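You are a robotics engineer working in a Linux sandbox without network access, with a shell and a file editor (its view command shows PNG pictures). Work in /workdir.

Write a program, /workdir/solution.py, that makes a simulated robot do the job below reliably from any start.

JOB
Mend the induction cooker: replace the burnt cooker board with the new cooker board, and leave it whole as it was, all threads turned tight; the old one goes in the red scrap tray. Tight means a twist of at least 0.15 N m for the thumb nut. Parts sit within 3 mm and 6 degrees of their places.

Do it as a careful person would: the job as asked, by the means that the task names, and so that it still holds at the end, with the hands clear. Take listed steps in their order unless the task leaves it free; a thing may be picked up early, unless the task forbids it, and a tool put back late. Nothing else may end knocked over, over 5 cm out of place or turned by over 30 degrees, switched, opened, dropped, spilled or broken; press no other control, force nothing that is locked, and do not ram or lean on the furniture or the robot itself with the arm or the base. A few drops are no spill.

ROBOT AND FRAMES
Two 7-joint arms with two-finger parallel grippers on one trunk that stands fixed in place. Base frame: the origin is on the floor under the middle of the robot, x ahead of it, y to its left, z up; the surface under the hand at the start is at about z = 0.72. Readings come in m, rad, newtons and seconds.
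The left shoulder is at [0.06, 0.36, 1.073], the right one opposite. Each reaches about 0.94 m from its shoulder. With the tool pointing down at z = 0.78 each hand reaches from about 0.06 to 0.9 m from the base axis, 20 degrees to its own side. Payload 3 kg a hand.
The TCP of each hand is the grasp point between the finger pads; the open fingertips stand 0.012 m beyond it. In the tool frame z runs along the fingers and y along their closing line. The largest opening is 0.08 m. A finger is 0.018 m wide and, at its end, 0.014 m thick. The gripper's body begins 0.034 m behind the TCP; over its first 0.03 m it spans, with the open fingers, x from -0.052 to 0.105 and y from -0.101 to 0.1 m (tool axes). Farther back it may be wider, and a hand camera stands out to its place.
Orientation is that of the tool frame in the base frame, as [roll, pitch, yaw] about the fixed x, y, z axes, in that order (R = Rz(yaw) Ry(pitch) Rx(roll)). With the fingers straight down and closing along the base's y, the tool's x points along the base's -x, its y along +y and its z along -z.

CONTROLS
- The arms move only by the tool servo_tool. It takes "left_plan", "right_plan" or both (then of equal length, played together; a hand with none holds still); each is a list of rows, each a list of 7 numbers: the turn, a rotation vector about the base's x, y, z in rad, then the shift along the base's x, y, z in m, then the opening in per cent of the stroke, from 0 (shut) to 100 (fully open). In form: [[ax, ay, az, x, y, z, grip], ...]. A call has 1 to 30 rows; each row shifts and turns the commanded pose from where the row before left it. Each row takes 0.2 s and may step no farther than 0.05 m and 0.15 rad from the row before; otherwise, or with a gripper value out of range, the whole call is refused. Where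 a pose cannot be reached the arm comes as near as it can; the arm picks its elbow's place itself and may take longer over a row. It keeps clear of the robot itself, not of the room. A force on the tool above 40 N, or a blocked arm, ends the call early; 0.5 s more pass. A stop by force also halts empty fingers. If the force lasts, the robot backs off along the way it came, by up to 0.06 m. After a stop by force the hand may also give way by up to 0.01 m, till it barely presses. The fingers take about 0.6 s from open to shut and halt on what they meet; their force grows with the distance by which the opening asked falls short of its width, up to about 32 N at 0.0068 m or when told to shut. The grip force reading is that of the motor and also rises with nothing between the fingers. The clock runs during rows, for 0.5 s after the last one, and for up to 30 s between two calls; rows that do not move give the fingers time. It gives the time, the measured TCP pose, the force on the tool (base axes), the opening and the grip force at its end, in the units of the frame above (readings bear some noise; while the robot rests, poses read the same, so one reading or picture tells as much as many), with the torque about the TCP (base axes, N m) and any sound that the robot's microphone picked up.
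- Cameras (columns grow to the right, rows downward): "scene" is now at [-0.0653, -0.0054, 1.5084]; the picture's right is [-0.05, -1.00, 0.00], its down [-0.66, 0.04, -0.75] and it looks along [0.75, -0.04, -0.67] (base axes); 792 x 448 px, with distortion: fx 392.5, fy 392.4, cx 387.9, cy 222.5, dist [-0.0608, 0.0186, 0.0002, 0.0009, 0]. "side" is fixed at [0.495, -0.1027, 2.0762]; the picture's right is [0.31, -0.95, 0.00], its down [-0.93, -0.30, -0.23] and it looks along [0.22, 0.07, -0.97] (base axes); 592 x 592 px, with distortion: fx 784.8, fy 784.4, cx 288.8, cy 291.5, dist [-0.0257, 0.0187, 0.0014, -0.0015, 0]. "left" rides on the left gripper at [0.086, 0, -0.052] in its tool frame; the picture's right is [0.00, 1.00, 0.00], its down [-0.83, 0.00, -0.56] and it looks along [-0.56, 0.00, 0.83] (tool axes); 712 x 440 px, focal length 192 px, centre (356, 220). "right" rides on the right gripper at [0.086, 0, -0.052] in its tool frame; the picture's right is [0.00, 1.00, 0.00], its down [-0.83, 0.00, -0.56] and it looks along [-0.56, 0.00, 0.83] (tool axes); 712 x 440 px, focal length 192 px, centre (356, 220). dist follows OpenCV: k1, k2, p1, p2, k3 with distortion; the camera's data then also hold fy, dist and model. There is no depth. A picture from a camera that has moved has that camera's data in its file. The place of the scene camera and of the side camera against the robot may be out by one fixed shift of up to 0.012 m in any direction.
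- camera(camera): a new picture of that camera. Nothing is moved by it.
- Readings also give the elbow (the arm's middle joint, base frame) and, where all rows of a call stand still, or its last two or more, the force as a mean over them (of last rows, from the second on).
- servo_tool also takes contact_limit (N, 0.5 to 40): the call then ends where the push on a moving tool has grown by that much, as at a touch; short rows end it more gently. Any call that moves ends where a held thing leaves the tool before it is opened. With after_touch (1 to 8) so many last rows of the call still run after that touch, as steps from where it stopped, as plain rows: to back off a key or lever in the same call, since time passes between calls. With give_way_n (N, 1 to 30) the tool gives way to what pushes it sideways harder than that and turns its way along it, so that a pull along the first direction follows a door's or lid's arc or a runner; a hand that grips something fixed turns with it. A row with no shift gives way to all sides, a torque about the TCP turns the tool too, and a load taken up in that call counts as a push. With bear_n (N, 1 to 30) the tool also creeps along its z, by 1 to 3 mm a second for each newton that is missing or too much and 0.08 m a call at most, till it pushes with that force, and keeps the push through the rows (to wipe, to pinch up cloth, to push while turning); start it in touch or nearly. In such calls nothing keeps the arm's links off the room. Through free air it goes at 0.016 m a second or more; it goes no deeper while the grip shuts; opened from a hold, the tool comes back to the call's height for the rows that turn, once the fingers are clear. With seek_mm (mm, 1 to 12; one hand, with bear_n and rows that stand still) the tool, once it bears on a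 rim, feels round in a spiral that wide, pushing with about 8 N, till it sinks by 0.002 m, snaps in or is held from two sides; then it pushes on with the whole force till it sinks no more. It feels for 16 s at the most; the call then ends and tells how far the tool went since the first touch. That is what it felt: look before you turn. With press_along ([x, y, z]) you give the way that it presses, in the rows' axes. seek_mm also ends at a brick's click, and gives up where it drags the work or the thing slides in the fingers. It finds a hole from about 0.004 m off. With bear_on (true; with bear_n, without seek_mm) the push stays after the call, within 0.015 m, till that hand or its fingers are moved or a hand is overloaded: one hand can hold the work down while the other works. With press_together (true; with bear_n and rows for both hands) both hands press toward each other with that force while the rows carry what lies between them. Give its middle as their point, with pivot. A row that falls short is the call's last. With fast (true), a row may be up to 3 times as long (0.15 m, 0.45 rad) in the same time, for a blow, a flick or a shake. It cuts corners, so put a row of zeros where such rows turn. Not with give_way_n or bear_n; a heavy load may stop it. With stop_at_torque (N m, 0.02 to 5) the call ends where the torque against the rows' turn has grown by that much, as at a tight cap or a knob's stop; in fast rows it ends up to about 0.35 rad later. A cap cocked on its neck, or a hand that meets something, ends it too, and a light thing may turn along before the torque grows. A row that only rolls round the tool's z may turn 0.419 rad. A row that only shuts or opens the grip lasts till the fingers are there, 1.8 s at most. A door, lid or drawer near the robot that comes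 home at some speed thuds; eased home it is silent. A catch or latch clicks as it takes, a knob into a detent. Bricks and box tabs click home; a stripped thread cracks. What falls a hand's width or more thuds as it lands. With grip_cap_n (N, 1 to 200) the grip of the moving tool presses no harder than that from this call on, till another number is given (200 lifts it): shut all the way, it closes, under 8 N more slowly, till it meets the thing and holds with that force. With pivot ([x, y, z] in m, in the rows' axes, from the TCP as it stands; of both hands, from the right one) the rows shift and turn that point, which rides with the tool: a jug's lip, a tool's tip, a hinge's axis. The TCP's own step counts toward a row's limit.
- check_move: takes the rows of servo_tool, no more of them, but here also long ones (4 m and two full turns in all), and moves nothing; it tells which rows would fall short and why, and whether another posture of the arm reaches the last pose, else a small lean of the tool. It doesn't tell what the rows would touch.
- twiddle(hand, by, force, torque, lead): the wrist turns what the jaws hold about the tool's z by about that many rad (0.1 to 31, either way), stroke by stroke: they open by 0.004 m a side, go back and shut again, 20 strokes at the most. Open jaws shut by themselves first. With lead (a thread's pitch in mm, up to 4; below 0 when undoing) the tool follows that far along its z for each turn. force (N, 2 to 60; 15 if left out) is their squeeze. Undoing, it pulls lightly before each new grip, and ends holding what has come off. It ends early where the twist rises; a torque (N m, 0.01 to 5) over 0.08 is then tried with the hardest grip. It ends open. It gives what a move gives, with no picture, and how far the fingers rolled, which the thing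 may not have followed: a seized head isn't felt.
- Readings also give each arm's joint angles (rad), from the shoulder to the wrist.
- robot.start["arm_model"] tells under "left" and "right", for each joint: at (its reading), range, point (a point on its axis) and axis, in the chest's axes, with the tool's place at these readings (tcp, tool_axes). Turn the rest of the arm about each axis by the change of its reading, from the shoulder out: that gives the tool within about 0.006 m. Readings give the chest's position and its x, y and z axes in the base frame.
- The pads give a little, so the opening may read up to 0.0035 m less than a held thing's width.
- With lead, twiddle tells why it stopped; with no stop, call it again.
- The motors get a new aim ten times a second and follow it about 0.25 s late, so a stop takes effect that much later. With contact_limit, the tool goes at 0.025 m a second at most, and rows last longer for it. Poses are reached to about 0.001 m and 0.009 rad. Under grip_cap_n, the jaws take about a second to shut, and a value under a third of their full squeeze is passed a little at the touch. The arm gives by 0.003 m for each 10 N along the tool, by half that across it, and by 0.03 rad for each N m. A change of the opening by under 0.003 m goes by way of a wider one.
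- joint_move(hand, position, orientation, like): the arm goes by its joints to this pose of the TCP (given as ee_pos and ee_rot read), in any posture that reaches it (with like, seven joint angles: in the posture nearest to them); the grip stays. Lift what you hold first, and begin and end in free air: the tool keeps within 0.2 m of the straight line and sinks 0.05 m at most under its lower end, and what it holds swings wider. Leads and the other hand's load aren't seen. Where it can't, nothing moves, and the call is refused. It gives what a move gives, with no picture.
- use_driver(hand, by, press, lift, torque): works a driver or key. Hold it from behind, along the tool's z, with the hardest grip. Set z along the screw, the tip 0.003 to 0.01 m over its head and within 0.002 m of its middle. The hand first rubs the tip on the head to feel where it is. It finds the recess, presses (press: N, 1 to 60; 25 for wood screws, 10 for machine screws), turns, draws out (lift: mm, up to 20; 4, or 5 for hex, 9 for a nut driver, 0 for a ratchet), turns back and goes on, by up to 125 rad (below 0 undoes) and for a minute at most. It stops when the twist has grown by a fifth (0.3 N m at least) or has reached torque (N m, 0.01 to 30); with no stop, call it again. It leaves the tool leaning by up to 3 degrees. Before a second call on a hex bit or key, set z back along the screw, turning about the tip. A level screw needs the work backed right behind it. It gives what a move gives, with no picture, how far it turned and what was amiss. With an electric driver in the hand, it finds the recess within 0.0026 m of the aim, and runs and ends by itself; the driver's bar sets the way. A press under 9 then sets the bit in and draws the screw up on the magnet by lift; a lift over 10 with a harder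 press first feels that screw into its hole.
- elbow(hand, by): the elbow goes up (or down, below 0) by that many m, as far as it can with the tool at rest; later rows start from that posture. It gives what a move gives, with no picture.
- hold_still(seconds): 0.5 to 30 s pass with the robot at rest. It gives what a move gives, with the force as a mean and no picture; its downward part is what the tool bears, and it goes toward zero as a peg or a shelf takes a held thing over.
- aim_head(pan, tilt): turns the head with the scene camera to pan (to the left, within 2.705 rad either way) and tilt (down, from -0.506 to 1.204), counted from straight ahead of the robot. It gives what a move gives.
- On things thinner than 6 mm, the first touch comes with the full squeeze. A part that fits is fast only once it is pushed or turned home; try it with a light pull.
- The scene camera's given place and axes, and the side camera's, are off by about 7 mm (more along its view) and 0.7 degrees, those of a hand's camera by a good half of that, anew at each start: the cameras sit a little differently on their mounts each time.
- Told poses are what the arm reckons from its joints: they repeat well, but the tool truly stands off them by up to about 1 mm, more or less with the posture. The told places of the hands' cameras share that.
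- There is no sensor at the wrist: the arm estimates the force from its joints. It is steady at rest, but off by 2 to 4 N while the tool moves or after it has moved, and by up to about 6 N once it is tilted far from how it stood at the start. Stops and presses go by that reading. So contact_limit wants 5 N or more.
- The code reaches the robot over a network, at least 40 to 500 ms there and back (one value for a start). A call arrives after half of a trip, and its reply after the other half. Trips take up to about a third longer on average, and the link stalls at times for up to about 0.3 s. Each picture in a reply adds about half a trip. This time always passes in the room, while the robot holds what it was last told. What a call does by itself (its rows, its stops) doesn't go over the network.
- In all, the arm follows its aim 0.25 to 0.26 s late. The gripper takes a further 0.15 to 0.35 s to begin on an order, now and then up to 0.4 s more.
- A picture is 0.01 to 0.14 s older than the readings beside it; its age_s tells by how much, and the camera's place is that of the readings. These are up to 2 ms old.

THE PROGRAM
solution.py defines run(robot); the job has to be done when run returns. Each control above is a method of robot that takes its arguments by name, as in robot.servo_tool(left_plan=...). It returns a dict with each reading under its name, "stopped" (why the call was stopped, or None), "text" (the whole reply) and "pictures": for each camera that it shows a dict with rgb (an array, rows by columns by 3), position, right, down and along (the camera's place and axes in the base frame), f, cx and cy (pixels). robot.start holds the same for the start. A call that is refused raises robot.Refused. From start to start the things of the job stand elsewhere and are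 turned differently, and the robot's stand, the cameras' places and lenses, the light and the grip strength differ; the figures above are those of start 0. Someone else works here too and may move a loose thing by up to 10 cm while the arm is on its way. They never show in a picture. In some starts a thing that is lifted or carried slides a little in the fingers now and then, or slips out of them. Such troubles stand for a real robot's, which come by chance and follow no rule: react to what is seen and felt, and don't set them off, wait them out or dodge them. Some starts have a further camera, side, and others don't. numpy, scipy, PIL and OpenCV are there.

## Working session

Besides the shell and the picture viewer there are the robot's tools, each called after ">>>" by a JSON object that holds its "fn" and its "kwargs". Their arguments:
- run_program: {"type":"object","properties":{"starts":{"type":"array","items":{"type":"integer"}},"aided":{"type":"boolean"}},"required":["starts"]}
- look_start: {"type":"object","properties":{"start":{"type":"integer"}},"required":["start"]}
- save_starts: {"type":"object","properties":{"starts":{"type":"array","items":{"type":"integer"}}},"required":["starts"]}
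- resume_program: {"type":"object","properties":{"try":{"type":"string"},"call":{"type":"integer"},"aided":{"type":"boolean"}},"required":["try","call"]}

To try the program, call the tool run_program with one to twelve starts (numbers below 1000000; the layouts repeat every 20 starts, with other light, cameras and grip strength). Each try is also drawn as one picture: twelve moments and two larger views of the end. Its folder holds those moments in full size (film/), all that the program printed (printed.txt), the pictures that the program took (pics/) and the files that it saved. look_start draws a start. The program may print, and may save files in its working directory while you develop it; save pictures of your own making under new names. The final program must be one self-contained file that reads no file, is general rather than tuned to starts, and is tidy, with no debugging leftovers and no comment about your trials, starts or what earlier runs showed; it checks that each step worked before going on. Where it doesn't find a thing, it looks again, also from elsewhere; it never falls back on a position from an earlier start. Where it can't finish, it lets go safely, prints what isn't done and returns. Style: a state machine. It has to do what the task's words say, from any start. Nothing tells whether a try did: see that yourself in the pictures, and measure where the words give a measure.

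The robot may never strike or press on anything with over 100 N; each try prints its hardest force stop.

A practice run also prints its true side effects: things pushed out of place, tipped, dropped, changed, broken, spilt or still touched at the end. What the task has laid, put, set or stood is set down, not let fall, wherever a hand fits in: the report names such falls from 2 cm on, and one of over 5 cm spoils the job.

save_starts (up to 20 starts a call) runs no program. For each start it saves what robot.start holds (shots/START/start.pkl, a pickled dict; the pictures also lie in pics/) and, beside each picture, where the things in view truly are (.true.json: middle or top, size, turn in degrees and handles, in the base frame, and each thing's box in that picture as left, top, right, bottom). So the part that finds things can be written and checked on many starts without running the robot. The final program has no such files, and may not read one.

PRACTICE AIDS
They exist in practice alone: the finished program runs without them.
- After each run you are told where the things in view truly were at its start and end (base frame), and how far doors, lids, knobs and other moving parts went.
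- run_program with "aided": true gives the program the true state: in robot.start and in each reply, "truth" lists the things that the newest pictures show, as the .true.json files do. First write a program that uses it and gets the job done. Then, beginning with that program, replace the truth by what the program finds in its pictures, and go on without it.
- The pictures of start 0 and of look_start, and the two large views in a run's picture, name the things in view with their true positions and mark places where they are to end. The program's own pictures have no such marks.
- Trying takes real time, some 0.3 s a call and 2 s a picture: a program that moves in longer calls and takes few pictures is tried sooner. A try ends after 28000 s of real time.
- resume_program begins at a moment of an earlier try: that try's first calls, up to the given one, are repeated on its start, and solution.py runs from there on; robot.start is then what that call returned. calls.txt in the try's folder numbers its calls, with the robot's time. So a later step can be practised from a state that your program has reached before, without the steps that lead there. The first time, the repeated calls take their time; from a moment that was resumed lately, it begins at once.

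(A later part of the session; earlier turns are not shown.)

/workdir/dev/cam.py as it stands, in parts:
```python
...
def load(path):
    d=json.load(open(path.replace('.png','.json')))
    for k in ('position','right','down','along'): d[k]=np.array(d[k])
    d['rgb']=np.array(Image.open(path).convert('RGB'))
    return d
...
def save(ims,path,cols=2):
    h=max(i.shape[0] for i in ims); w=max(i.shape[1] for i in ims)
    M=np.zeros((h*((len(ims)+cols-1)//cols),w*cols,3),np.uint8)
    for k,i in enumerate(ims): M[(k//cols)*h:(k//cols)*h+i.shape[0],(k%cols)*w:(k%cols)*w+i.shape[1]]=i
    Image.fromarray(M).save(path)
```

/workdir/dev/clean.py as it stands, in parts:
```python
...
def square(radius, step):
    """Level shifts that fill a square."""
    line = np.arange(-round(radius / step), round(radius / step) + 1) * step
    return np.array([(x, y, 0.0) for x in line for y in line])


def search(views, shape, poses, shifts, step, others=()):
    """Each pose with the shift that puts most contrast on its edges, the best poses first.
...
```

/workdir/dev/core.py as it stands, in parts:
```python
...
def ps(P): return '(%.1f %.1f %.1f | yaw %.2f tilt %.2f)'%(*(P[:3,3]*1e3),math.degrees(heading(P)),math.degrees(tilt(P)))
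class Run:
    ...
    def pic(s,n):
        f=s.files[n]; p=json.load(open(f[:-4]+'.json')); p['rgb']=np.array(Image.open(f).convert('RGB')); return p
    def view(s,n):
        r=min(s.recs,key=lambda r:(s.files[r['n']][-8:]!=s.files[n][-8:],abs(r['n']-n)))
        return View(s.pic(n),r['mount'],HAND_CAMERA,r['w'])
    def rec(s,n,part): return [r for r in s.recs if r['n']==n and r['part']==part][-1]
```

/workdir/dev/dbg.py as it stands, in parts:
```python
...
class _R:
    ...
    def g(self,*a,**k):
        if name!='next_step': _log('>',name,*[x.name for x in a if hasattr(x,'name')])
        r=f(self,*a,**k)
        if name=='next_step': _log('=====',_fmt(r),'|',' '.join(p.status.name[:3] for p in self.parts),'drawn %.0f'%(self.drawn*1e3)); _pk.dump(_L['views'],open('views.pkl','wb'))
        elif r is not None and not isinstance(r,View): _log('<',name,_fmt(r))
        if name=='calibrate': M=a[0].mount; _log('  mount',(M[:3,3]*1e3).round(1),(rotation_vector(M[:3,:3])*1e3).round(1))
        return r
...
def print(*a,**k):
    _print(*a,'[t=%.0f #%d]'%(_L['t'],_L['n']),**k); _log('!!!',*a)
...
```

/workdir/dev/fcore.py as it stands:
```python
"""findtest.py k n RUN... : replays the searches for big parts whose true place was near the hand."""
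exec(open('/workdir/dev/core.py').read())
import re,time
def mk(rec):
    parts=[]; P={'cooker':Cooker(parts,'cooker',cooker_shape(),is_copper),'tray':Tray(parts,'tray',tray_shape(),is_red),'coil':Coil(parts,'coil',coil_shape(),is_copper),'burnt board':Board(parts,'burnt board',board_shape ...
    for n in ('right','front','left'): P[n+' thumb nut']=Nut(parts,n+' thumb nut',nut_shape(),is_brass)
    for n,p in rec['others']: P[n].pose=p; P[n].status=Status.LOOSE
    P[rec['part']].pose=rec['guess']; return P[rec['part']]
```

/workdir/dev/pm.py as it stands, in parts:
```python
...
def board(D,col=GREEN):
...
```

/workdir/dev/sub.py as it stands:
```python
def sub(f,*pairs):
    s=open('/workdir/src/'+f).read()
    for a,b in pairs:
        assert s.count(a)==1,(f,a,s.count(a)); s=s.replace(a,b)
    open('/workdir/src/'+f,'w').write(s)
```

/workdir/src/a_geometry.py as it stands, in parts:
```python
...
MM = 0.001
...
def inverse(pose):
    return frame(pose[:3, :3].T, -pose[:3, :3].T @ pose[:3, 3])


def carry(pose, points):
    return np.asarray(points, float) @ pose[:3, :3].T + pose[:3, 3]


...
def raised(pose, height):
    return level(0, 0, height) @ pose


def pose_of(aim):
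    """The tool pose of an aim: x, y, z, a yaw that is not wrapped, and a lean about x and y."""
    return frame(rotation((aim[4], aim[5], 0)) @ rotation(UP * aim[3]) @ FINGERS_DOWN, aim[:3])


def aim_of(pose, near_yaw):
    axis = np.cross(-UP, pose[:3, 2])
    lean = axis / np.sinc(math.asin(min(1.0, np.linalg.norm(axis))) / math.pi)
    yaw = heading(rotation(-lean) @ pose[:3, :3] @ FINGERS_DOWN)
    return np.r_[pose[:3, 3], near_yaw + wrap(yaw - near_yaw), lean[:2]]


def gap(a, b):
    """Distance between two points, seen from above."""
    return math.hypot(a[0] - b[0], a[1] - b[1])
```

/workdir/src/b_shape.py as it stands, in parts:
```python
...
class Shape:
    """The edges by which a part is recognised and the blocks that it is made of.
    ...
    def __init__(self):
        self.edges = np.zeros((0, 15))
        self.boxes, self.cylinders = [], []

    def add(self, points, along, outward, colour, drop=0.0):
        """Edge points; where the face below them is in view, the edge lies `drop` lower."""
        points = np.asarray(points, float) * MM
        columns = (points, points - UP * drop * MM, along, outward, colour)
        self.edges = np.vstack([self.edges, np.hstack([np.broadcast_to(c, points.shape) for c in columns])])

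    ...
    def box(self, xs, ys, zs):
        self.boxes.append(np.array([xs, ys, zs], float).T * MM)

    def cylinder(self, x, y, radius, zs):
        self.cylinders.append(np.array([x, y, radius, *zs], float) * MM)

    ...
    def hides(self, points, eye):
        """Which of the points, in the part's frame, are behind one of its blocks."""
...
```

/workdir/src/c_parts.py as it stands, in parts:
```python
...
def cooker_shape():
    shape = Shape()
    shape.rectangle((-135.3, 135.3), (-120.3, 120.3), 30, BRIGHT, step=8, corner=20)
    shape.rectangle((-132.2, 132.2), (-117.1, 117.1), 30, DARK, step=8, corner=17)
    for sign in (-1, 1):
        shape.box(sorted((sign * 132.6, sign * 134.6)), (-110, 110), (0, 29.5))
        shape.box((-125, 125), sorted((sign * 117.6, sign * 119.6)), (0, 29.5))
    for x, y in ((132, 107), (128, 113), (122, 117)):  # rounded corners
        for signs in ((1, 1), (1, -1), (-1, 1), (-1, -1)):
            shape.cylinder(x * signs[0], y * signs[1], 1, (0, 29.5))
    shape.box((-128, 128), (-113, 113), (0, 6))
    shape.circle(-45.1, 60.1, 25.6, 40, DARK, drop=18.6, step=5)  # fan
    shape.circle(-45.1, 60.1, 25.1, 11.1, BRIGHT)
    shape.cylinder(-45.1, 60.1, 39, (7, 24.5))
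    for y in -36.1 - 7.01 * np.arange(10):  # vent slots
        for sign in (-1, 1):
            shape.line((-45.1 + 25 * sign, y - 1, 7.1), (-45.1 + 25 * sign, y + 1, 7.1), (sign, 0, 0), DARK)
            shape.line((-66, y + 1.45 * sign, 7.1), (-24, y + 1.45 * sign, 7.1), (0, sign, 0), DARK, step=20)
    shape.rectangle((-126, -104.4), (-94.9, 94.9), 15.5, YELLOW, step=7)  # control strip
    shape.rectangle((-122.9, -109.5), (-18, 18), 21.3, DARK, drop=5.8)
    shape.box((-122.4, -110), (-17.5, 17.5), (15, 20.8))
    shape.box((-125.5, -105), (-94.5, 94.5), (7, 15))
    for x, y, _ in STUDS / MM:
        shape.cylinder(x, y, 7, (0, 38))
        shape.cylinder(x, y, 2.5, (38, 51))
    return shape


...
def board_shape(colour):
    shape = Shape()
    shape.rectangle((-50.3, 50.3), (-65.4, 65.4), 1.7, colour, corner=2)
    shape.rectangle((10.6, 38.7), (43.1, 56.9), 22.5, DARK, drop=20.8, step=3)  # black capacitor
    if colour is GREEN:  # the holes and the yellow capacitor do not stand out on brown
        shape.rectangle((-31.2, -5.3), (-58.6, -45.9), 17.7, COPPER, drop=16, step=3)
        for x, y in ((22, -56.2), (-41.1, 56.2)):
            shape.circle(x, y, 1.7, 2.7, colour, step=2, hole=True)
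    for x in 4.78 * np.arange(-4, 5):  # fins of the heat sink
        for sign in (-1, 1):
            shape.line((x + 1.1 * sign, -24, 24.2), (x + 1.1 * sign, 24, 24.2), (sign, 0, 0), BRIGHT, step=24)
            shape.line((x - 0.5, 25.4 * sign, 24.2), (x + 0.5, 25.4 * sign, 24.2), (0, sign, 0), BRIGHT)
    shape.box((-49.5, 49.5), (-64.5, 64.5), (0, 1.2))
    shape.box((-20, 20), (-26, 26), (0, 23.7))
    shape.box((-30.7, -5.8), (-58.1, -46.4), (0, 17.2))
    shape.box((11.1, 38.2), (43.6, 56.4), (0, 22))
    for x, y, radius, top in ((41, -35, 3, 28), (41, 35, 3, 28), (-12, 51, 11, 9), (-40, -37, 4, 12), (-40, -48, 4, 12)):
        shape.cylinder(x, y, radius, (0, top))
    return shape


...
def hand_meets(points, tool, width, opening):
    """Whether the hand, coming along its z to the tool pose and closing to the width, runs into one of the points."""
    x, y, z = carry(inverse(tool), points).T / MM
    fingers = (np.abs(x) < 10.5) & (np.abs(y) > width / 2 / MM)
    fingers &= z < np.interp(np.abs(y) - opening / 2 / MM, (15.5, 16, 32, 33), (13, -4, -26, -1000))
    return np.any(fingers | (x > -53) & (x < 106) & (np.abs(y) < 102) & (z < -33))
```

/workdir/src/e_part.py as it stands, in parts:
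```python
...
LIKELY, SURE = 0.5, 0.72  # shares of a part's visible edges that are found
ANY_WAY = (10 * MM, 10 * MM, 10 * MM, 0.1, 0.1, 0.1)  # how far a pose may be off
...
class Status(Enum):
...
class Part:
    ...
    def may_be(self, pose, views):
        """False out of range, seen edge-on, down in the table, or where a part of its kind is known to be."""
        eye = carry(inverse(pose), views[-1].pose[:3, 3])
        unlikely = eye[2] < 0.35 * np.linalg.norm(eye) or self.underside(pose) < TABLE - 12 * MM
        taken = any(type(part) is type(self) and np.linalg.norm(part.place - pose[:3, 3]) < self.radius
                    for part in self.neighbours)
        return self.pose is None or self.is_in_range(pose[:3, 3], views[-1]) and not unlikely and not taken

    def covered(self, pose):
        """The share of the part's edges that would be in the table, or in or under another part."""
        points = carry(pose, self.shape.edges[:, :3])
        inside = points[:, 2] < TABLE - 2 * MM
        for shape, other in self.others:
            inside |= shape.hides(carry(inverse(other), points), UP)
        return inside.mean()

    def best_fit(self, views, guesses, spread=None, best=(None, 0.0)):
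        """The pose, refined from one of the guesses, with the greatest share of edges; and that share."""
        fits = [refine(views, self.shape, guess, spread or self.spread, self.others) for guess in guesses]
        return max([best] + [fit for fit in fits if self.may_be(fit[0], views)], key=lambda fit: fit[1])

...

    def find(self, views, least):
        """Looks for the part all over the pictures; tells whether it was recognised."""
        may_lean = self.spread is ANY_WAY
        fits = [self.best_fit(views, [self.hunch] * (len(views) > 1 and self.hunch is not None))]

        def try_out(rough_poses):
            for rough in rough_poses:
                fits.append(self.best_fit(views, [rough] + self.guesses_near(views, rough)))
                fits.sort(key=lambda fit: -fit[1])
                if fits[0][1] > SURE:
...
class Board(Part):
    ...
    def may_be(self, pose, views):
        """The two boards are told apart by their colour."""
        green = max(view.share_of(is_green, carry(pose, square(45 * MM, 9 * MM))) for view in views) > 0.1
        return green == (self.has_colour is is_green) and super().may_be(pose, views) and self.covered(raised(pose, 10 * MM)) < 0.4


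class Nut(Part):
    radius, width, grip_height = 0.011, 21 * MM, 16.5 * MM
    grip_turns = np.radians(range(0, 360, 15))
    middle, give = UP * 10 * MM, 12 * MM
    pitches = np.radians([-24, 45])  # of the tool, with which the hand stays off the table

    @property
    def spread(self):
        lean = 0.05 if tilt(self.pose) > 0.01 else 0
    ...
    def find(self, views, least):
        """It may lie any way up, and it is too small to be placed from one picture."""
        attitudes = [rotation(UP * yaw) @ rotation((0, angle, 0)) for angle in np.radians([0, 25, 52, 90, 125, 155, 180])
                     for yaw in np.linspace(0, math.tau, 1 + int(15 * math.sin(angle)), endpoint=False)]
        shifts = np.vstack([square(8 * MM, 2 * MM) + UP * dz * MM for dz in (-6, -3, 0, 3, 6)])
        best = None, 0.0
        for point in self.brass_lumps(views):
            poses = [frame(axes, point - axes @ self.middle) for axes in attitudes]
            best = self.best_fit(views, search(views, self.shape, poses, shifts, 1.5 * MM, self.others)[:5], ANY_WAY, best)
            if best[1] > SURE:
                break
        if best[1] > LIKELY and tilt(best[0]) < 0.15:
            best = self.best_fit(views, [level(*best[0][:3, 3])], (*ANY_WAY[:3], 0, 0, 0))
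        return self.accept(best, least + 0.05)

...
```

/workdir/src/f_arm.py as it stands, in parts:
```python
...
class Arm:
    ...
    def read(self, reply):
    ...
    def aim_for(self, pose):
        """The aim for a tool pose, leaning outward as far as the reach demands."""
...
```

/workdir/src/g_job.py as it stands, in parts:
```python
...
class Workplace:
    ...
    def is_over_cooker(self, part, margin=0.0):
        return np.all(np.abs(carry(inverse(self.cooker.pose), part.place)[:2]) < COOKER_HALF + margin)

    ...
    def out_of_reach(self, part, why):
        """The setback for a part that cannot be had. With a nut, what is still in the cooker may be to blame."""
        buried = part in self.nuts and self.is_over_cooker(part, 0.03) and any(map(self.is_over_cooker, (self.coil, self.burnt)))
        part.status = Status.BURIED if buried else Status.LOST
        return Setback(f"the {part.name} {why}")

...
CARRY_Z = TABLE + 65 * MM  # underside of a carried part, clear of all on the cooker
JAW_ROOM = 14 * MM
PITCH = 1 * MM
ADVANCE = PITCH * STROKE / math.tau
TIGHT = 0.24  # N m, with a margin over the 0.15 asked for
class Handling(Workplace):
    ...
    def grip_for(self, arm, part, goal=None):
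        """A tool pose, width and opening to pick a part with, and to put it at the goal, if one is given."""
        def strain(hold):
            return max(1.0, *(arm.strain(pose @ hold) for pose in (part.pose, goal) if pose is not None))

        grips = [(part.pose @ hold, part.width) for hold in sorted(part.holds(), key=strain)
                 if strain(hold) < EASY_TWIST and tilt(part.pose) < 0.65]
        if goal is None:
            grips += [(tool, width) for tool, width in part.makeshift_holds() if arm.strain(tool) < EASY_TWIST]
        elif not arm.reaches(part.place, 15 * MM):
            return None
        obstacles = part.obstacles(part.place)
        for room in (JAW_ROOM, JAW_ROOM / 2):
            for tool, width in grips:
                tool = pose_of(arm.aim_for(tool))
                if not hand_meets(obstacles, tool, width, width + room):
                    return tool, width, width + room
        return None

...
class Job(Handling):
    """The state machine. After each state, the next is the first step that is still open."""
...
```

```bash
cd /workdir && sed -n '/ #238 /,/ #276 /p' runs/026_start82/dbg.txt | grep -v "let_go" | cut -c1-170 | head -64; echo; sed -n '/ #254 /,/ #282 /p' runs/026_start91/dbg.txt | grep "see\|grip_for" | cut -c1-170 | head -20; echo; grep -B3 -A3 "40 N" runs/026_start92/dbg.txt | cut -c1-200; python - <<'EOF'
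exec(open('/workdir/dev/core.py').read())
R=Run('026_start82'); R2=Run('026_start91')
def near(R,n): return R.pic(min(R.files,key=lambda k:abs(k-n)))['rgb']
Image.fromarray(np.vstack([np.hstack([near(R,264),near(R,274)]),np.hstack([near(R2,259),near(R2,265)])])).save('/tmp/a.png')
EOF
```

```text
 459.8 #238    . l 8 [744.4, 8.0, 767.0] F [0.1, 0.4, -0.8] Tz 0.01 w 0.0398
 459.8 #239   see burnt board True (744.3 8.7 747.1 y-0.3 t0.3) 0.55/0.42 [239] true(745 8 745 y0 t0)
 459.8 #239 !!! DROP burnt board 7 23
 463.2 #240    . l 9 [770.1, 97.2, 804.0] F [-2.2, 0.8, 1.6] Tz 0.02 w 0.0517
 463.2 #240 !!! While trying to put the burnt board in the tray: practice drop
 464.3 #241    . l 1 [770.0, 97.2, 804.0] F [-2.0, 0.2, 1.5] Tz 0.03 w 0.0597
 465.7 #242    . l 4 [770.0, 97.6, 839.8] F [-0.8, -0.7, -0.7] Tz -0.09 w 0.0597
 465.7 #242 ===== FIND burnt board | LOO LOO LOO LOS LOO LOO LOO LOO drawn 68
 465.7 #242 > locate left burnt board
 466.9 #243    . l 3 [769.6, 97.7, 839.5] F [1.1, 1.0, 2.2] Tz 0.15 w 0.0796
 466.9 #244   see burnt board False (887.6 86.0 720.5 y-154.9 t4.4) 0.34/0.72 [244] true(870 97 720 y19 t18)
 472.1 #245    . l 12 [769.8, 97.9, 839.5] F [-1.4, -1.5, 0.4] Tz 0.12 w 0.0796
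 472.1 #246   see burnt board False (864.8 95.7 735.7 y18.8 t17.8) 0.48/0.50 [244, 246] true(870 97 720 y19 t18)
 488.9 #247    . l 20 [769.5, 98.5, 840.2] F [-0.7, 1.3, 0.9] Tz 0.11 w 0.0796
 488.9 #248   see burnt board False (865.0 95.7 735.2 y18.6 t17.7) 0.43/0.50 [244, 246, 248] true(870 97 720 y19 t18)
 518.6 #249    . l 10 [720.4, 1.0, 890.0] F [-2.0, 0.2, 2.0] Tz -0.03 w 0.0796
 518.6 #250   see burnt board False (862.4 97.9 725.3 y14.9 t6.0) 0.36/0.72 [250] true(870 97 720 y19 t18)
 525.1 #251    . l 12 [720.2, 0.7, 889.8] F [0.5, 0.9, 0.9] Tz 0.08 w 0.0796
 525.1 #252   see burnt board True (863.4 94.9 735.3 y18.8 t16.9) 0.54/0.50 [250, 252] true(870 97 720 y19 t18)
 525.1 #252 ===== SCRAP burnt board | LOO LOO LOO STR LOO LOO LOO LOO drawn 68
 525.1 #252 > locate left tray
 544.2 #253    . l 15 [830.5, 306.0, 840.2] F [-1.5, 1.5, 0.9] Tz 0.03 w 0.0796
 544.2 #254   see tray True (831.2 306.7 719.0 y-23.4 t0.2) 1.00/0.50 [254] true(832 306 720 y-23 t0)
 544.2 #254 > locate left burnt board
 546.1 #255    . l 5 [805.6, 114.4, 841.1] F [-1.1, 1.7, 0.4] Tz 0.16 w 0.0796
 546.1 #256   see burnt board False (862.9 94.4 736.1 y19.7 t16.9) 0.35/0.50 [256] true(870 97 720 y19 t18)
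 546.1 #256   see burnt board False (871.8 92.7 721.8 y30.9 t8.2) 0.30/0.72 [256] true(870 97 720 y19 t18)
 552.6 #257    . l 12 [805.1, 114.4, 840.9] F [-0.8, 0.0, -0.7] Tz -0.07 w 0.0796
 552.6 #258   see burnt board False (617.0 56.6 722.7 y179.7 t12.7) 0.47/0.50 [256, 258] true(870 97 720 y19 t18)
 569.9 #259    . l 20 [804.8, 114.3, 840.3] F [0.7, 0.9, -0.4] Tz 0.0 w 0.0796
 569.9 #260   see burnt board False (864.7 95.8 735.1 y18.7 t17.9) 0.45/0.50 [256, 258, 260] true(870 97 720 y19 t18)
 598.5 #261    . l 10 [719.9, 0.3, 890.4] F [0.4, -0.4, 0.2] Tz 0.11 w 0.0796
 598.5 #262   see burnt board False (875.8 103.2 718.0 y12.7 t5.3) 0.40/0.72 [262] true(870 97 720 y19 t18)
 605.8 #263    . l 12 [720.8, 1.0, 890.7] F [0.8, 0.3, 1.7] Tz 0.03 w 0.0796
 605.8 #264   see burnt board True (862.5 94.8 735.8 y18.8 t17.0) 0.54/0.50 [262, 264] true(870 97 720 y19 t18)
 605.8 #264 > grip_for left burnt board
 605.8 #264 < grip_for (868.0 96.8 754.9 y-28.8 t160.2) 0.0400 0.0540
 605.8 #264 > pick left burnt board
 623.9 #265    . l 12 [859.0, 107.4, 793.7] F [-0.8, -0.3, 3.0] Tz -0.07 w 0.0537
 623.9 #266   see burnt board True (864.7 97.0 735.2 y18.6 t17.6) 0.61/0.50 [266] true(870 97 720 y19 t18)
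 625.3 #267    . l 1 [863.2, 108.2, 790.1] F [-1.1, 0.4, 1.8] Tz 0.11 w 0.0537
 627.9 #268    . l 13 [866.5, 102.7, 765.7] F [-1.5, 1.7, 3.1] Tz -0.12 w 0.0537
 627.9 #268 !!! While trying to put the burnt board in the tray: the left arm fell short of its aim
 629.0 #269    . l 1 [866.6, 102.5, 765.8] F [-1.1, 0.8, 0.9] Tz 0.03 w 0.0616
 631.3 #270    . l 8 [867.0, 102.6, 839.9] F [-1.4, 1.9, -0.8] Tz -0.13 w 0.0616
 631.3 #270 ===== SCRAP burnt board | LOO LOO LOO STR LOO LOO LOO LOO drawn 68
 631.3 #270 > locate left tray
 634.1 #271    . l 11 [831.3, 305.4, 840.4] F [-0.8, 0.7, 0.6] Tz 0.03 w 0.0796
 634.1 #272   see tray True (831.3 306.3 719.7 y-23.4 t0.3) 1.00/0.50 [272] true(832 306 720 y-23 t0)
 634.1 #272 > locate left burnt board
 636.7 #273    . l 5 [806.9, 116.9, 839.3] F [1.1, 0.4, 2.3] Tz 0.06 w 0.0796
 636.7 #274   see burnt board False (877.0 97.7 722.1 y14.2 t13.0) 0.43/0.50 [274] true(868 96 720 y16 t0)
 636.7 #274   see burnt board True (866.9 94.9 720.3 y15.8 t0.2) 0.79/0.72 [274] true(868 96 720 y16 t0)
 636.7 #274 > grip_for left burnt board
 636.7 #274 > pick left burnt board
 636.7 #274 !!! While trying to put the burnt board in the tray: the burnt board lies where the fingers cannot get at it
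 636.7 #274 ===== FIND burnt board | LOO LOO LOO LOS LOO LOO LOO LOO drawn 68
 636.7 #274 > locate left burnt board
 640.1 #275    . l 1 [806.2, 114.5, 839.7] F [0.3, 1.1, 0.2] Tz 0.03 w 0.0796
 640.1 #276   see burnt board True (867.0 95.3 719.6 y15.8 t0.3) 0.77/0.72 [276] true(868 96 720 y16 t0)

 469.9 #254   see burnt board True (742.3 7.0 747.4 y-0.9 t0.6) 0.59/0.42 [254] true(741 7 746 y-1 t0)
 478.3 #259   see burnt board False (765.5 179.4 736.0 y91.2 t13.4) 0.57/0.72 [259] true(763 178 720 y91 t13)
 483.8 #261   see burnt board True (764.6 179.7 737.1 y-88.8 t13.3) 0.56/0.50 [259, 261] true(763 178 720 y91 t13)
 499.5 #263   see tray True (781.8 305.7 719.6 y156.9 t0.3) 0.99/0.50 [263] true(782 306 720 y-23 t0)
 501.1 #265   see burnt board True (765.4 179.6 737.1 y-88.7 t13.2) 0.58/0.50 [265] true(763 178 720 y91 t13)
 501.1 #265 > grip_for left burnt board
 502.1 #267   see burnt board False (775.6 182.1 723.2 y-88.9 t0.8) 0.48/0.72 [267] true(763 178 720 y91 t13)
 507.5 #269   see burnt board True (764.8 179.9 737.1 y91.3 t13.1) 0.58/0.50 [267, 269] true(763 178 720 y91 t13)
 526.4 #271   see tray True (781.7 305.6 719.7 y156.8 t0.3) 1.00/0.50 [271] true(782 306 720 y-23 t0)
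 528.0 #273   see burnt board True (765.9 179.0 736.7 y91.2 t13.4) 0.60/0.50 [273] true(763 178 720 y91 t13)
 528.0 #273 > grip_for left burnt board
 529.1 #275   see burnt board False (775.5 181.7 723.9 y-88.7 t0.5) 0.51/0.72 [275] true(763 178 720 y91 t13)
 534.7 #277   see burnt board True (764.6 179.5 736.9 y91.3 t13.2) 0.55/0.50 [275, 277] true(763 178 720 y91 t13)
 548.6 #279   see tray True (781.4 305.7 719.8 y156.9 t0.3) 0.99/0.50 [279] true(782 306 720 y-23 t0)
 550.2 #281   see burnt board True (765.5 179.2 736.5 y91.3 t13.3) 0.60/0.50 [281] true(763 178 720 y91 t13)
 550.2 #281 > grip_for left burnt board

1246.2 #655    . r 12 [539.4, 9.1, 774.8] F [-0.2, -2.2, 1.1] Tz -0.02 w 0.0178
1248.4 #656    . r 7 [539.5, 9.7, 755.3] F [-0.8, -2.1, 0.8] Tz -0.08 w 0.0178
1249.7 #657    . r 1 [539.8, 9.7, 754.4] F [0.2, -2.2, 1.2] Tz 0.18 w 0.0029
1252.6 #658    . r 25 [560.0, 8.5, 754.3] F [-0.2, -0.3, 0.7] Tz -0.04 w 0.0029 stopped in row 11 (right hand): the force on the tool passed its limit at 40 N (the readings are from after the stop); t
1253.9 #659    . r 1 [560.0, 8.5, 754.3] F [0.1, -0.9, 0.8] Tz -0.06 w 0.0178
1255.5 #660    . r 4 [559.7, 8.7, 774.3] F [-0.4, -1.2, 0.0] Tz -0.15 w 0.0178
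1255.5 #660 > locate right cooker
```

View /tmp/a.png

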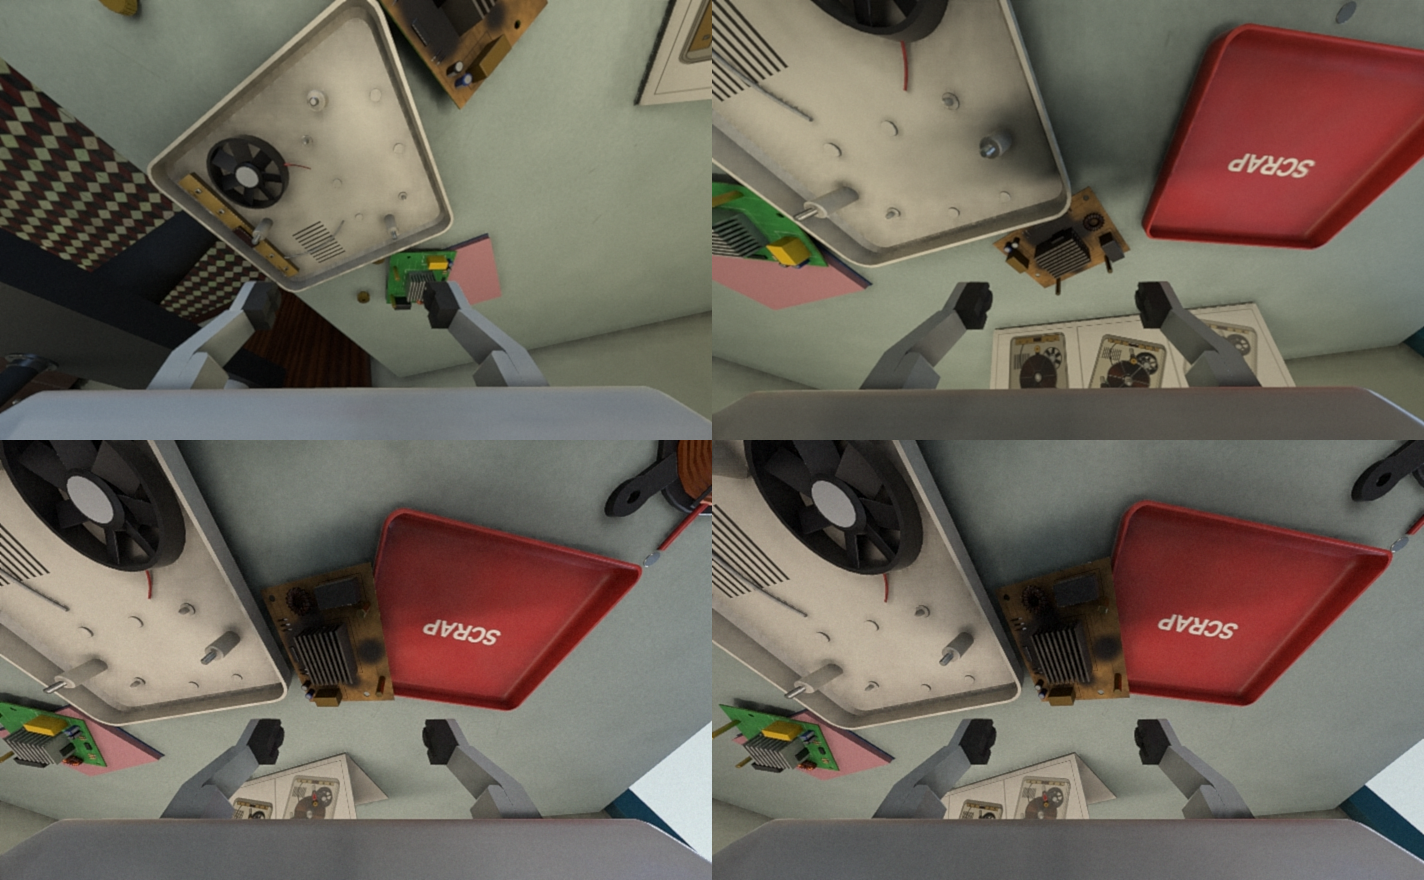

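```bash
cd /workdir && awk '$1>1400 && $1<3000' runs/026_start87/dbg.txt | grep "see right thumb nut True\|=====\|!!!\|> drag" | cut -c1-150 | head -90; grep "see right thumb" runs/026_start87/dbg.txt | awk '$1<1400' | tail -5 | cut -c1-150
```

```text
1484.2 #671   see right thumb nut True (771.4 168.2 729.5 y-52.2 t29.0) 0.61/0.55 [665, 671] true(685 -8 764 y87 t0)
1582.2 #722   see right thumb nut True (767.0 175.0 738.9 y-57.7 t50.4) 0.55/0.55 [710, 716, 722] true(685 -8 764 y87 t0)
1592.4 #723 !!! While trying to set the right thumb nut on its thread: the right thumb nut lies where the fingers cannot get at it
1592.4 #723 ===== FIND right thumb nut | LOO LOO MOU SCR MOU LOS TIG TIG drawn 119
1671.3 #763   see right thumb nut True (770.9 171.4 732.8 y-57.8 t51.0) 0.62/0.55 [751, 757, 763] true(685 -8 764 y87 t0)
1684.0 #767 ===== RETRIEVE right thumb nut | LOO LOO MOU SCR MOU STR TIG TIG drawn 119
1767.7 #806   see right thumb nut True (781.6 186.9 736.3 y-57.8 t50.8) 0.76/0.55 [800, 806] true(685 -8 764 y87 t0)
1774.6 #810 ===== RETRIEVE right thumb nut | LOO LOO MOU SCR MOU STR TIG TIG drawn 119
1856.7 #849   see right thumb nut True (799.4 181.6 728.3 y-57.9 t49.6) 0.65/0.55 [843, 849] true(685 -8 764 y87 t0)
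1866.8 #853 ===== RETRIEVE right thumb nut | LOO LOO MOU SCR MOU STR TIG TIG drawn 119
1884.3 #865   see right thumb nut True (799.6 183.7 728.3 y-57.8 t49.7) 0.40/0.40 [865] true(685 -8 764 y87 t0)
1890.1 #869 !!! While trying to lay the fallen right thumb nut aside: the right thumb nut lies where the fingers cannot get at it
1890.1 #869 ===== FIND right thumb nut | LOO LOO MOU SCR MOU LOS TIG TIG drawn 119
2028.1 #940   see right thumb nut True (837.4 228.7 739.5 y151.1 t49.9) 0.60/0.55 [933, 940] true(685 -8 764 y87 t0)
2036.6 #944 ===== RETRIEVE right thumb nut | LOO LOO MOU SCR MOU STR TIG TIG drawn 119
2141.9 #999   see right thumb nut True (837.8 228.2 739.0 y150.7 t49.7) 0.57/0.55 [992, 999] true(685 -8 764 y87 t0)
2155.9 #1005 !!! While trying to lay the fallen right thumb nut aside: the right thumb nut is not where it was
2160.3 #1007 ===== FIND right thumb nut | LOO LOO MOU SCR MOU LOS TIG TIG drawn 119
2222.4 #1041   see right thumb nut True (799.9 180.3 726.7 y-58.0 t49.6) 0.70/0.55 [1035, 1041] true(685 -8 764 y87 t0)
2230.6 #1045 ===== RETRIEVE right thumb nut | LOO LOO MOU SCR MOU STR TIG TIG drawn 119
2272.6 #1066   see right thumb nut True (813.2 169.6 730.4 y-58.2 t58.3) 0.57/0.55 [1060, 1066] true(685 -8 764 y87 t0)
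2283.0 #1070 ===== RETRIEVE right thumb nut | LOO LOO MOU SCR MOU STR TIG TIG drawn 119
2310.4 #1080   see right thumb nut True (691.0 2.7 777.2 y59.8 t54.0) 0.62/0.55 [1078, 1080] true(685 -8 764 y87 t0)
2310.4 #1080 ===== RETRIEVE right thumb nut | LOO LOO MOU SCR MOU STR TIG TIG drawn 119
2393.4 #1113   see right thumb nut True (833.8 154.3 733.1 y131.7 t129.8) 0.64/0.55 [1104, 1113] true(685 -8 764 y87 t0)
2401.7 #1114 !!! While trying to lay the fallen right thumb nut aside: the right thumb nut lies where the fingers cannot get at it
2401.7 #1114 ===== FIND right thumb nut | LOO LOO MOU SCR MOU LOS TIG TIG drawn 119
2469.5 #1149   see right thumb nut True (830.1 157.7 738.2 y130.2 t129.8) 0.64/0.55 [1142, 1149] true(685 -8 764 y87 t0)
2478.8 #1153 ===== RETRIEVE right thumb nut | LOO LOO MOU SCR MOU STR TIG TIG drawn 119
2546.5 #1190   see right thumb nut True (833.3 154.5 733.4 y131.0 t129.5) 0.64/0.55 [1183, 1190] true(685 -8 764 y87 t0)
2558.8 #1196   see right thumb nut True (830.8 162.1 733.4 y133.5 t128.4) 0.61/0.40 [1196] true(685 -8 764 y87 t0)
2565.7 #1198 !!! While trying to lay the fallen right thumb nut aside: the hand met something on its way down
2570.2 #1200 ===== RETRIEVE right thumb nut | LOO LOO MOU SCR MOU STR TIG TIG drawn 119
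2641.2 #1239   see right thumb nut True (830.7 155.9 736.9 y131.3 t129.7) 0.62/0.55 [1230, 1239] true(685 -8 764 y87 t0)
2653.0 #1245   see right thumb nut True (825.8 160.7 736.9 y133.4 t128.7) 0.52/0.40 [1245] true(685 -8 764 y87 t0)
2659.6 #1247 !!! While trying to lay the fallen right thumb nut aside: the hand met something on its way down
2664.1 #1249 ===== RETRIEVE right thumb nut | LOO LOO MOU SCR MOU STR TIG TIG drawn 119
2731.2 #1286   see right thumb nut True (837.0 154.3 746.7 y120.5 t132.4) 0.61/0.55 [1279, 1286] true(685 -8 764 y87 t0)
2742.1 #1292   see right thumb nut True (837.1 154.4 746.7 y119.6 t128.5) 0.66/0.40 [1292] true(685 -8 764 y87 t0)
2750.1 #1295 !!! While trying to lay the fallen right thumb nut aside: the fingers missed the right thumb nut
2755.1 #1297 ===== FIND right thumb nut | LOO LOO MOU SCR MOU LOS TIG TIG drawn 119
2986.2 #1412 !!! While trying to find the right thumb nut: the right thumb nut is not to be seen
2986.2 #1412 ===== FIND right thumb nut | LOO LOO MOU SCR MOU LOS TIG TIG drawn 119
1374.7 #621   see right thumb nut False None 0.00/0.55 [617, 619, 621] true(654 -165 724 y161 t90)
1379.4 #623   see right thumb nut False None 0.00/0.77 [] true(654 -165 724 y161 t90)
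1383.7 #625   see right thumb nut False None 0.00/0.55 [623, 625] true(654 -165 724 y161 t90)
1391.0 #627   see right thumb nut False None 0.00/0.55 [623, 625, 627] true(654 -165 724 y161 t90)
1397.3 #629   see right thumb nut False None 0.00/0.77 [] true(654 -165 724 y161 t90)
```

```bash
cd /workdir && awk '$1>220 && $1<1380' runs/026_start87/dbg.txt | grep "see right thumb nut\|=====\|!!!\|> drag\|see left thumb nut\|see front thumb nut" | awk '/see/{k=$4 $7 int(substr($8,2)/8) int($9/8); if(k==p) next; p=k} {print}' | cut -c1-150 | head -70
```

```text
 225.3 #102   see right thumb nut True (688.8 -168.7 788.7 y166.0 t0.0) 0.87/0.42 [102] true(689 -170 789 y125 t0)
 225.3 #102 !!! DROP right thumb nut 5 21
 228.5 #103 !!! While trying to unscrew the right thumb nut: practice drop
 231.8 #105 ===== FIND right thumb nut | LOO LOO LOO MOU MOU LOS MOU MOU drawn 119
 235.4 #107   see right thumb nut False None 0.00/0.77 [102] true(656 -168 724 y160 t90)
 243.8 #112   see right thumb nut False (525.1 -58.5 748.7 y119.3 t53.1) 0.50/0.55 [107, 112] true(656 -168 724 y160 t90)
 259.2 #116   see right thumb nut False None 0.00/0.77 [] true(656 -168 724 y160 t90)
 263.4 #118   see right thumb nut True (741.3 -423.1 750.5 y67.8 t86.2) 0.64/0.55 [116, 118] true(656 -168 724 y160 t90)
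 263.4 #118 ===== UNSCREW front thumb nut | LOO LOO LOO MOU MOU LOO MOU MOU drawn 119
 278.0 #124   see front thumb nut True (543.5 -89.0 764.2 y-0.0 t0.0) 0.87/0.50 [124] true(543 -90 764 y0 t0)
 377.4 #164   see front thumb nut True (593.2 -299.9 790.2 y0.2 t0.0) 0.78/0.42 [164] true(593 -301 790 y-53 t0)
 396.2 #171   see front thumb nut True (591.6 -300.3 720.1 y0.1 t0.0) 0.79/0.50 [171] true(592 -301 720 y-53 t0)
 396.2 #171 ===== UNSCREW left thumb nut | LOO LOO LOO MOU MOU LOO LOO MOU drawn 119
 410.8 #180   see left thumb nut True (687.6 -10.4 764.3 y-0.1 t0.0) 0.82/0.50 [180] true(688 -12 764 y0 t0)
 514.6 #223   see left thumb nut True (594.3 -349.6 788.4 y0.4 t0.0) 0.80/0.42 [223] true(594 -351 788 y-54 t0)
 530.7 #230 ===== LIFT_OUT coil | LOO LOO LOO MOU MOU LOO LOO LOO drawn 119
 550.7 #241 !!! DROP coil 16 21
 556.5 #242 !!! While trying to lift out the coil: practice drop
 559.7 #244 ===== FIND coil | LOO LOO LOO MOU LOS LOO LOO LOO drawn 119
 561.3 #246 ===== LIFT_OUT coil | LOO LOO LOO MOU STR LOO LOO LOO drawn 119
 604.2 #266 ===== SCRAP burnt board | LOO LOO LOO MOU LOO LOO LOO LOO drawn 119
 625.2 #277 !!! DROP burnt board 14 17
 630.8 #278 !!! While trying to put the burnt board in the tray: practice drop
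 634.3 #280 ===== FIND burnt board | LOO LOO LOO LOS LOO LOO LOO LOO drawn 119
 644.9 #284 ===== SCRAP burnt board | LOO LOO LOO STR LOO LOO LOO LOO drawn 119
 704.4 #311 ===== SEAT new board | LOO LOO LOO SCR LOO LOO LOO LOO drawn 119
 766.4 #339 ===== SEAT new board | LOO LOO LOO SCR LOO LOO LOO LOO drawn 119
 789.3 #351 !!! DROP new board 17 20
 795.4 #352 !!! While trying to put the new board in its seat: practice drop
 798.8 #354 ===== FIND new board | LOO LOO LOS SCR LOO LOO LOO LOO drawn 119
 808.4 #358 ===== SEAT new board | LOO LOO STR SCR LOO LOO LOO LOO drawn 119
 866.7 #385 ===== SEAT coil | LOO LOO MOU SCR LOO LOO LOO LOO drawn 119
 923.1 #414 ===== SCREW_ON left thumb nut | LOO LOO MOU SCR MOU LOO LOO LOO drawn 119
 936.3 #421   see left thumb nut False (597.0 -353.1 720.1 y-0.2 t0.0) 0.02/0.50 [421] true(592 -301 720 y-53 t0)
 936.3 #421 !!! While trying to set the left thumb nut on its thread: the left thumb nut is not where it was
 941.0 #423 ===== FIND left thumb nut | LOO LOO MOU SCR MOU LOO LOO LOS drawn 119
 942.6 #425   see left thumb nut False None 0.00/0.77 [] true(592 -301 720 y-53 t0)
 947.0 #427   see left thumb nut True (580.1 -436.9 719.7 y0.0 t0.0) 0.94/0.55 [425, 427] true(580 -438 720 y-56 t0)
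 947.0 #427 ===== SCREW_ON left thumb nut | LOO LOO MOU SCR MOU LOO LOO LOO drawn 119
 976.0 #441   see left thumb nut True (685.5 -9.3 786.1 y178.2 t0.0) 0.84/0.50 [441] true(686 -10 787 y123 t0)
 998.9 #454 ===== TIGHTEN left thumb nut | LOO LOO MOU SCR MOU LOO LOO MOU drawn 119
1090.8 #483   see left thumb nut True (685.6 -7.5 764.5 y0.7 t0.0) 0.83/0.50 [483] true(686 -9 765 y-133 t0)
1137.9 #514 ===== SCREW_ON front thumb nut | LOO LOO MOU SCR MOU LOO LOO TIG drawn 119
1144.8 #518   see front thumb nut True (591.6 -300.5 720.1 y0.1 t0.0) 0.68/0.50 [518] true(592 -301 720 y-53 t0)
1147.6 #520   see front thumb nut True (592.3 -300.1 720.0 y0.1 t0.0) 0.92/0.50 [520] true(592 -301 720 y-53 t0)
1164.0 #527   see front thumb nut True (541.6 -86.2 785.6 y178.9 t0.0) 0.91/0.50 [527] true(542 -87 786 y125 t0)
1167.8 #530   see front thumb nut True (541.5 -88.7 774.7 y179.0 t0.0) 0.89/0.50 [530] true(542 -90 775 y125 t0)
1169.7 #532   see front thumb nut True (541.7 -87.7 775.6 y179.0 t0.0) 0.88/0.50 [532] true(542 -89 776 y125 t0)
1184.2 #538 ===== TIGHTEN front thumb nut | LOO LOO MOU SCR MOU LOO MOU TIG drawn 119
1197.8 #545   see front thumb nut True (542.0 -88.0 770.1 y0.7 t0.0) 0.80/0.50 [545] true(542 -89 770 y-105 t0)
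1217.0 #551   see front thumb nut True (541.9 -87.8 768.8 y0.7 t0.0) 0.75/0.50 [551] true(542 -89 769 y156 t0)
1323.5 #598 ===== SCREW_ON right thumb nut | LOO LOO MOU SCR MOU LOO TIG TIG drawn 119
1331.2 #602   see right thumb nut False None 0.00/0.40 [602] true(654 -165 724 y161 t90)
```

```bash
cd /workdir && cat > /tmp/e5.py <<'EOF'
exec(open('/workdir/dev/sub.py').read())
sub('b_shape.py',
('''        self.boxes, self.cylinders = [], []
''','''        self.boxes, self.cylinders = [], []
        self.yellow = None  # a shape of those blocks that look like brass
'''),
('''    def cylinder(self, x, y, radius, zs):''','''    def yellow_box(self, xs, ys, zs):
        self.box(xs, ys, zs)
        self.yellow = Shape()
        self.yellow.box(*(np.add(span, (-2, 2)) for span in (xs, ys, zs)))

    def cylinder(self, x, y, radius, zs):'''))
sub('c_parts.py',
('shape.box((-125.5, -105)','shape.yellow_box((-125.5, -105)'),
('shape.box((-30.7, -5.8)','shape.yellow_box((-30.7, -5.8)'))
sub('e_part.py',
('''        return green == (self.has_colour is is_green) and super().may_be(pose, views) and self.covered(raised(pose, 10 * MM)) < 0.4
''','''        return green == (self.has_colour is is_green) and super().may_be(pose, views) and self.covered(raised(pose, 10 * MM)) < 0.4

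    def makeshift_holds(self):
        """By any two sides of the heat sink, with the tool more upright than the board."""
        for share in (1, 0.5, 0):
            for turn, width in zip((*self.grip_turns, 0, math.pi), (self.width, self.width, 51 * MM, 51 * MM)):
                aim = aim_of(self.pose @ pose_of((0, 0, self.grip_height + 3 * MM, turn, 0, 0)), 0)
                tool = pose_of(np.r_[aim[:4], share * aim[4:]])
                if abs(tool[:3, 1] @ self.pose[:3, 2]) < 0.15:
                    yield tool, width
'''),
('''    def find(self, views, least):
        """It may lie any way up, and''','''    def is_doubtful(self, pose, views):
        """Whether something yellow on another part would account for what the pictures show there."""
        points = carry(pose, self.middle + square(6 * MM, 6 * MM))
        shares = [max((shape.yellow.hides(carry(inverse(other), 2 * points - eye), carry(inverse(other), eye)).mean()
                       for shape, other in self.others if shape.yellow), default=0)
                  for eye in (view.pose[:3, 3] for view in views)]
        return sum(share < 0.5 for share in shares) < 2

    def find(self, views, least):
        """It may lie any way up, and'''),
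('''            best = self.best_fit(views, search(views, self.shape, poses, shifts, 1.5 * MM, self.others)[:5], ANY_WAY, best)
            if best[1] > SURE:
''','''            fit = self.best_fit(views, search(views, self.shape, poses, shifts, 1.5 * MM, self.others)[:5], ANY_WAY)
            if fit[1] > best[1] and (fit[1] > SURE + 0.06 or not self.is_doubtful(fit[0], views)):
                best = fit
            if best[1] > SURE:
'''))
sub('g_job.py',
('''        buried = part in self.nuts and self.is_over_cooker(part, 0.03) and any(map(self.is_over_cooker, (self.coil, self.burnt)))
        part.status = Status.BURIED if buried else Status.LOST
''','''        inside = part in self.nuts and (part.status is Status.LOST or self.is_over_cooker(part, 0.03))
        buried = inside and (self.is_over_cooker(self.coil) or self.is_over_cooker(self.burnt))
        part.status = Status.BURIED if buried else Status.LOST
'''),
('''                tool = pose_of(arm.aim_for(tool))
                if not hand_meets(obstacles, tool, width, width + room):
                    return tool, width, width + room
''','''                tool, opening = pose_of(arm.aim_for(tool)), min(width + room, WIDEST)
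                if not hand_meets(obstacles, tool, width, opening):
                    return tool, width, opening
'''),
('''JAW_ROOM = 14 * MM
''','''JAW_ROOM = 14 * MM
WIDEST = 60 * MM  # opening with which the fingers fit between a board's capacitors
'''))
EOF
python /tmp/e5.py && cat > dev/case.py <<'EOF'
exec(open('/workdir/dev/fcore.py').read())
class Rb:
    Refused=Exception
    start=pickle.load(open('/workdir/shots/0/start.pkl','rb'))
def job(rec):
    j=Job(Rb()); P={p.name:p for p in j.parts}
    for n,p in rec['others']: P[n].pose=p; P[n].status=Status.LOOSE
    q=P[rec['part']]; q.pose=rec['pose']; q.status=Status.STRAY; return j,q
if __name__=='__main__':
  for run,n in (('026_start82',264),('026_start82',276),('026_start91',265)):
    j,q=job(Run(run).rec(n,'burnt board')); g=j.grip_for(j.arms[1],q); print(run,n,g and (aim_of(g[0],0).round(3),g[1:]))
EOF
python dev/case.py; cat > dev/nutfind.py <<'EOF'
"""replays all nut searches (2+ views) of the runs; k of 2"""
exec(open('/workdir/dev/fcore.py').read())
k=int(sys.argv[1]); i=0
for name in sorted(os.path.basename(d) for pat in sys.argv[2:] for d in glob.glob('/workdir/runs/'+pat)):
    R=Run(name); log=open(R.d+'/dbg.txt').read()
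    for r in R.recs:
        if 'nut' in r['part'] and len(r['ns'])>1 and r['ok']:
            i+=1
            if i%2!=k: continue
            p=mk(r); vs=[R.view(n) for n in r['ns']]
            for v in vs: v.pose=v.told@r['mount']
            m=re.search(r'#%d +see %s True.*true\((\S+) (\S+) '%(r['n'],r['part']),log)
            err=gap(carry(r['pose'],p.middle),(float(m[1])/1e3,float(m[2])/1e3))*1e3 if m else -1
            d=p.is_doubtful(r['pose'],vs)
            if d or err>8: print(name,r['n'],r['part'][:5],'share %.2f err %.0f'%(r['share'],err),'doubtful' if d else '-',ps(r['pose']))
print(i)
EOF
(OMP_NUM_THREADS=1 python dev/nutfind.py 0 '026*' '023*' '022*' '021*' > /tmp/n0 & OMP_NUM_THREADS=1 python dev/nutfind.py 1 '026*' '023*' '022*' '021*' > /tmp/n1; wait); sort /tmp/n0 /tmp/n1
```

```text
026_start82 264 (array([ 0.868,  0.097,  0.755, -1.242, -0.264, -0.222]), (0.04, 0.054))
026_start82 276 None
026_start91 265 (array([ 0.763,  0.175,  0.759, -1.548,  0.212, -0.092]), (0.051000000000000004, 0.06))
022_start70 234 left  share 0.65 err 190 doubtful (823.9 -261.0 724.4 | yaw 51.52 tilt 25.82)
026_start87 1041 right share 0.70 err 218 - (799.9 180.3 726.7 | yaw -57.98 tilt 49.64)
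026_start87 1066 right share 0.57 err 216 - (813.2 169.6 730.4 | yaw -58.18 tilt 58.29)
026_start87 1080 right share 0.62 err 20 - (691.0 2.7 777.2 | yaw 59.84 tilt 53.98)
026_start87 1113 right share 0.64 err 222 - (833.8 154.3 733.1 | yaw 131.72 tilt 129.83)
026_start87 1149 right share 0.64 err 222 - (830.1 157.7 738.2 | yaw 130.23 tilt 129.77)
026_start87 118 right share 0.64 err 261 - (741.3 -423.1 750.5 | yaw 67.78 tilt 86.20)
026_start87 1190 right share 0.64 err 222 - (833.3 154.5 733.4 | yaw 130.97 tilt 129.51)
026_start87 1239 right share 0.62 err 221 - (830.7 155.9 736.9 | yaw 131.30 tilt 129.69)
026_start87 1286 right share 0.61 err 224 - (837.0 154.3 746.7 | yaw 120.53 tilt 132.44)
026_start87 1636 right share 0.66 err 218 - (830.8 151.1 733.2 | yaw 130.12 tilt 128.89)
026_start87 671 right share 0.61 err 194 doubtful (771.4 168.2 729.5 | yaw -52.22 tilt 28.96)
026_start87 722 right share 0.55 err 197 doubtful (767.0 175.0 738.9 | yaw -57.72 tilt 50.36)
026_start87 763 right share 0.62 err 195 doubtful (770.9 171.4 732.8 | yaw -57.85 tilt 51.01)
026_start87 806 right share 0.76 err 214 doubtful (781.6 186.9 736.3 | yaw -57.81 tilt 50.81)
026_start87 849 right share 0.65 err 218 - (799.4 181.6 728.3 | yaw -57.93 tilt 49.62)
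026_start87 940 right share 0.60 err 281 - (837.4 228.7 739.5 | yaw 151.08 tilt 49.88)
026_start87 999 right share 0.57 err 281 - (837.8 228.2 739.0 | yaw 150.68 tilt 49.69)
154
154
```

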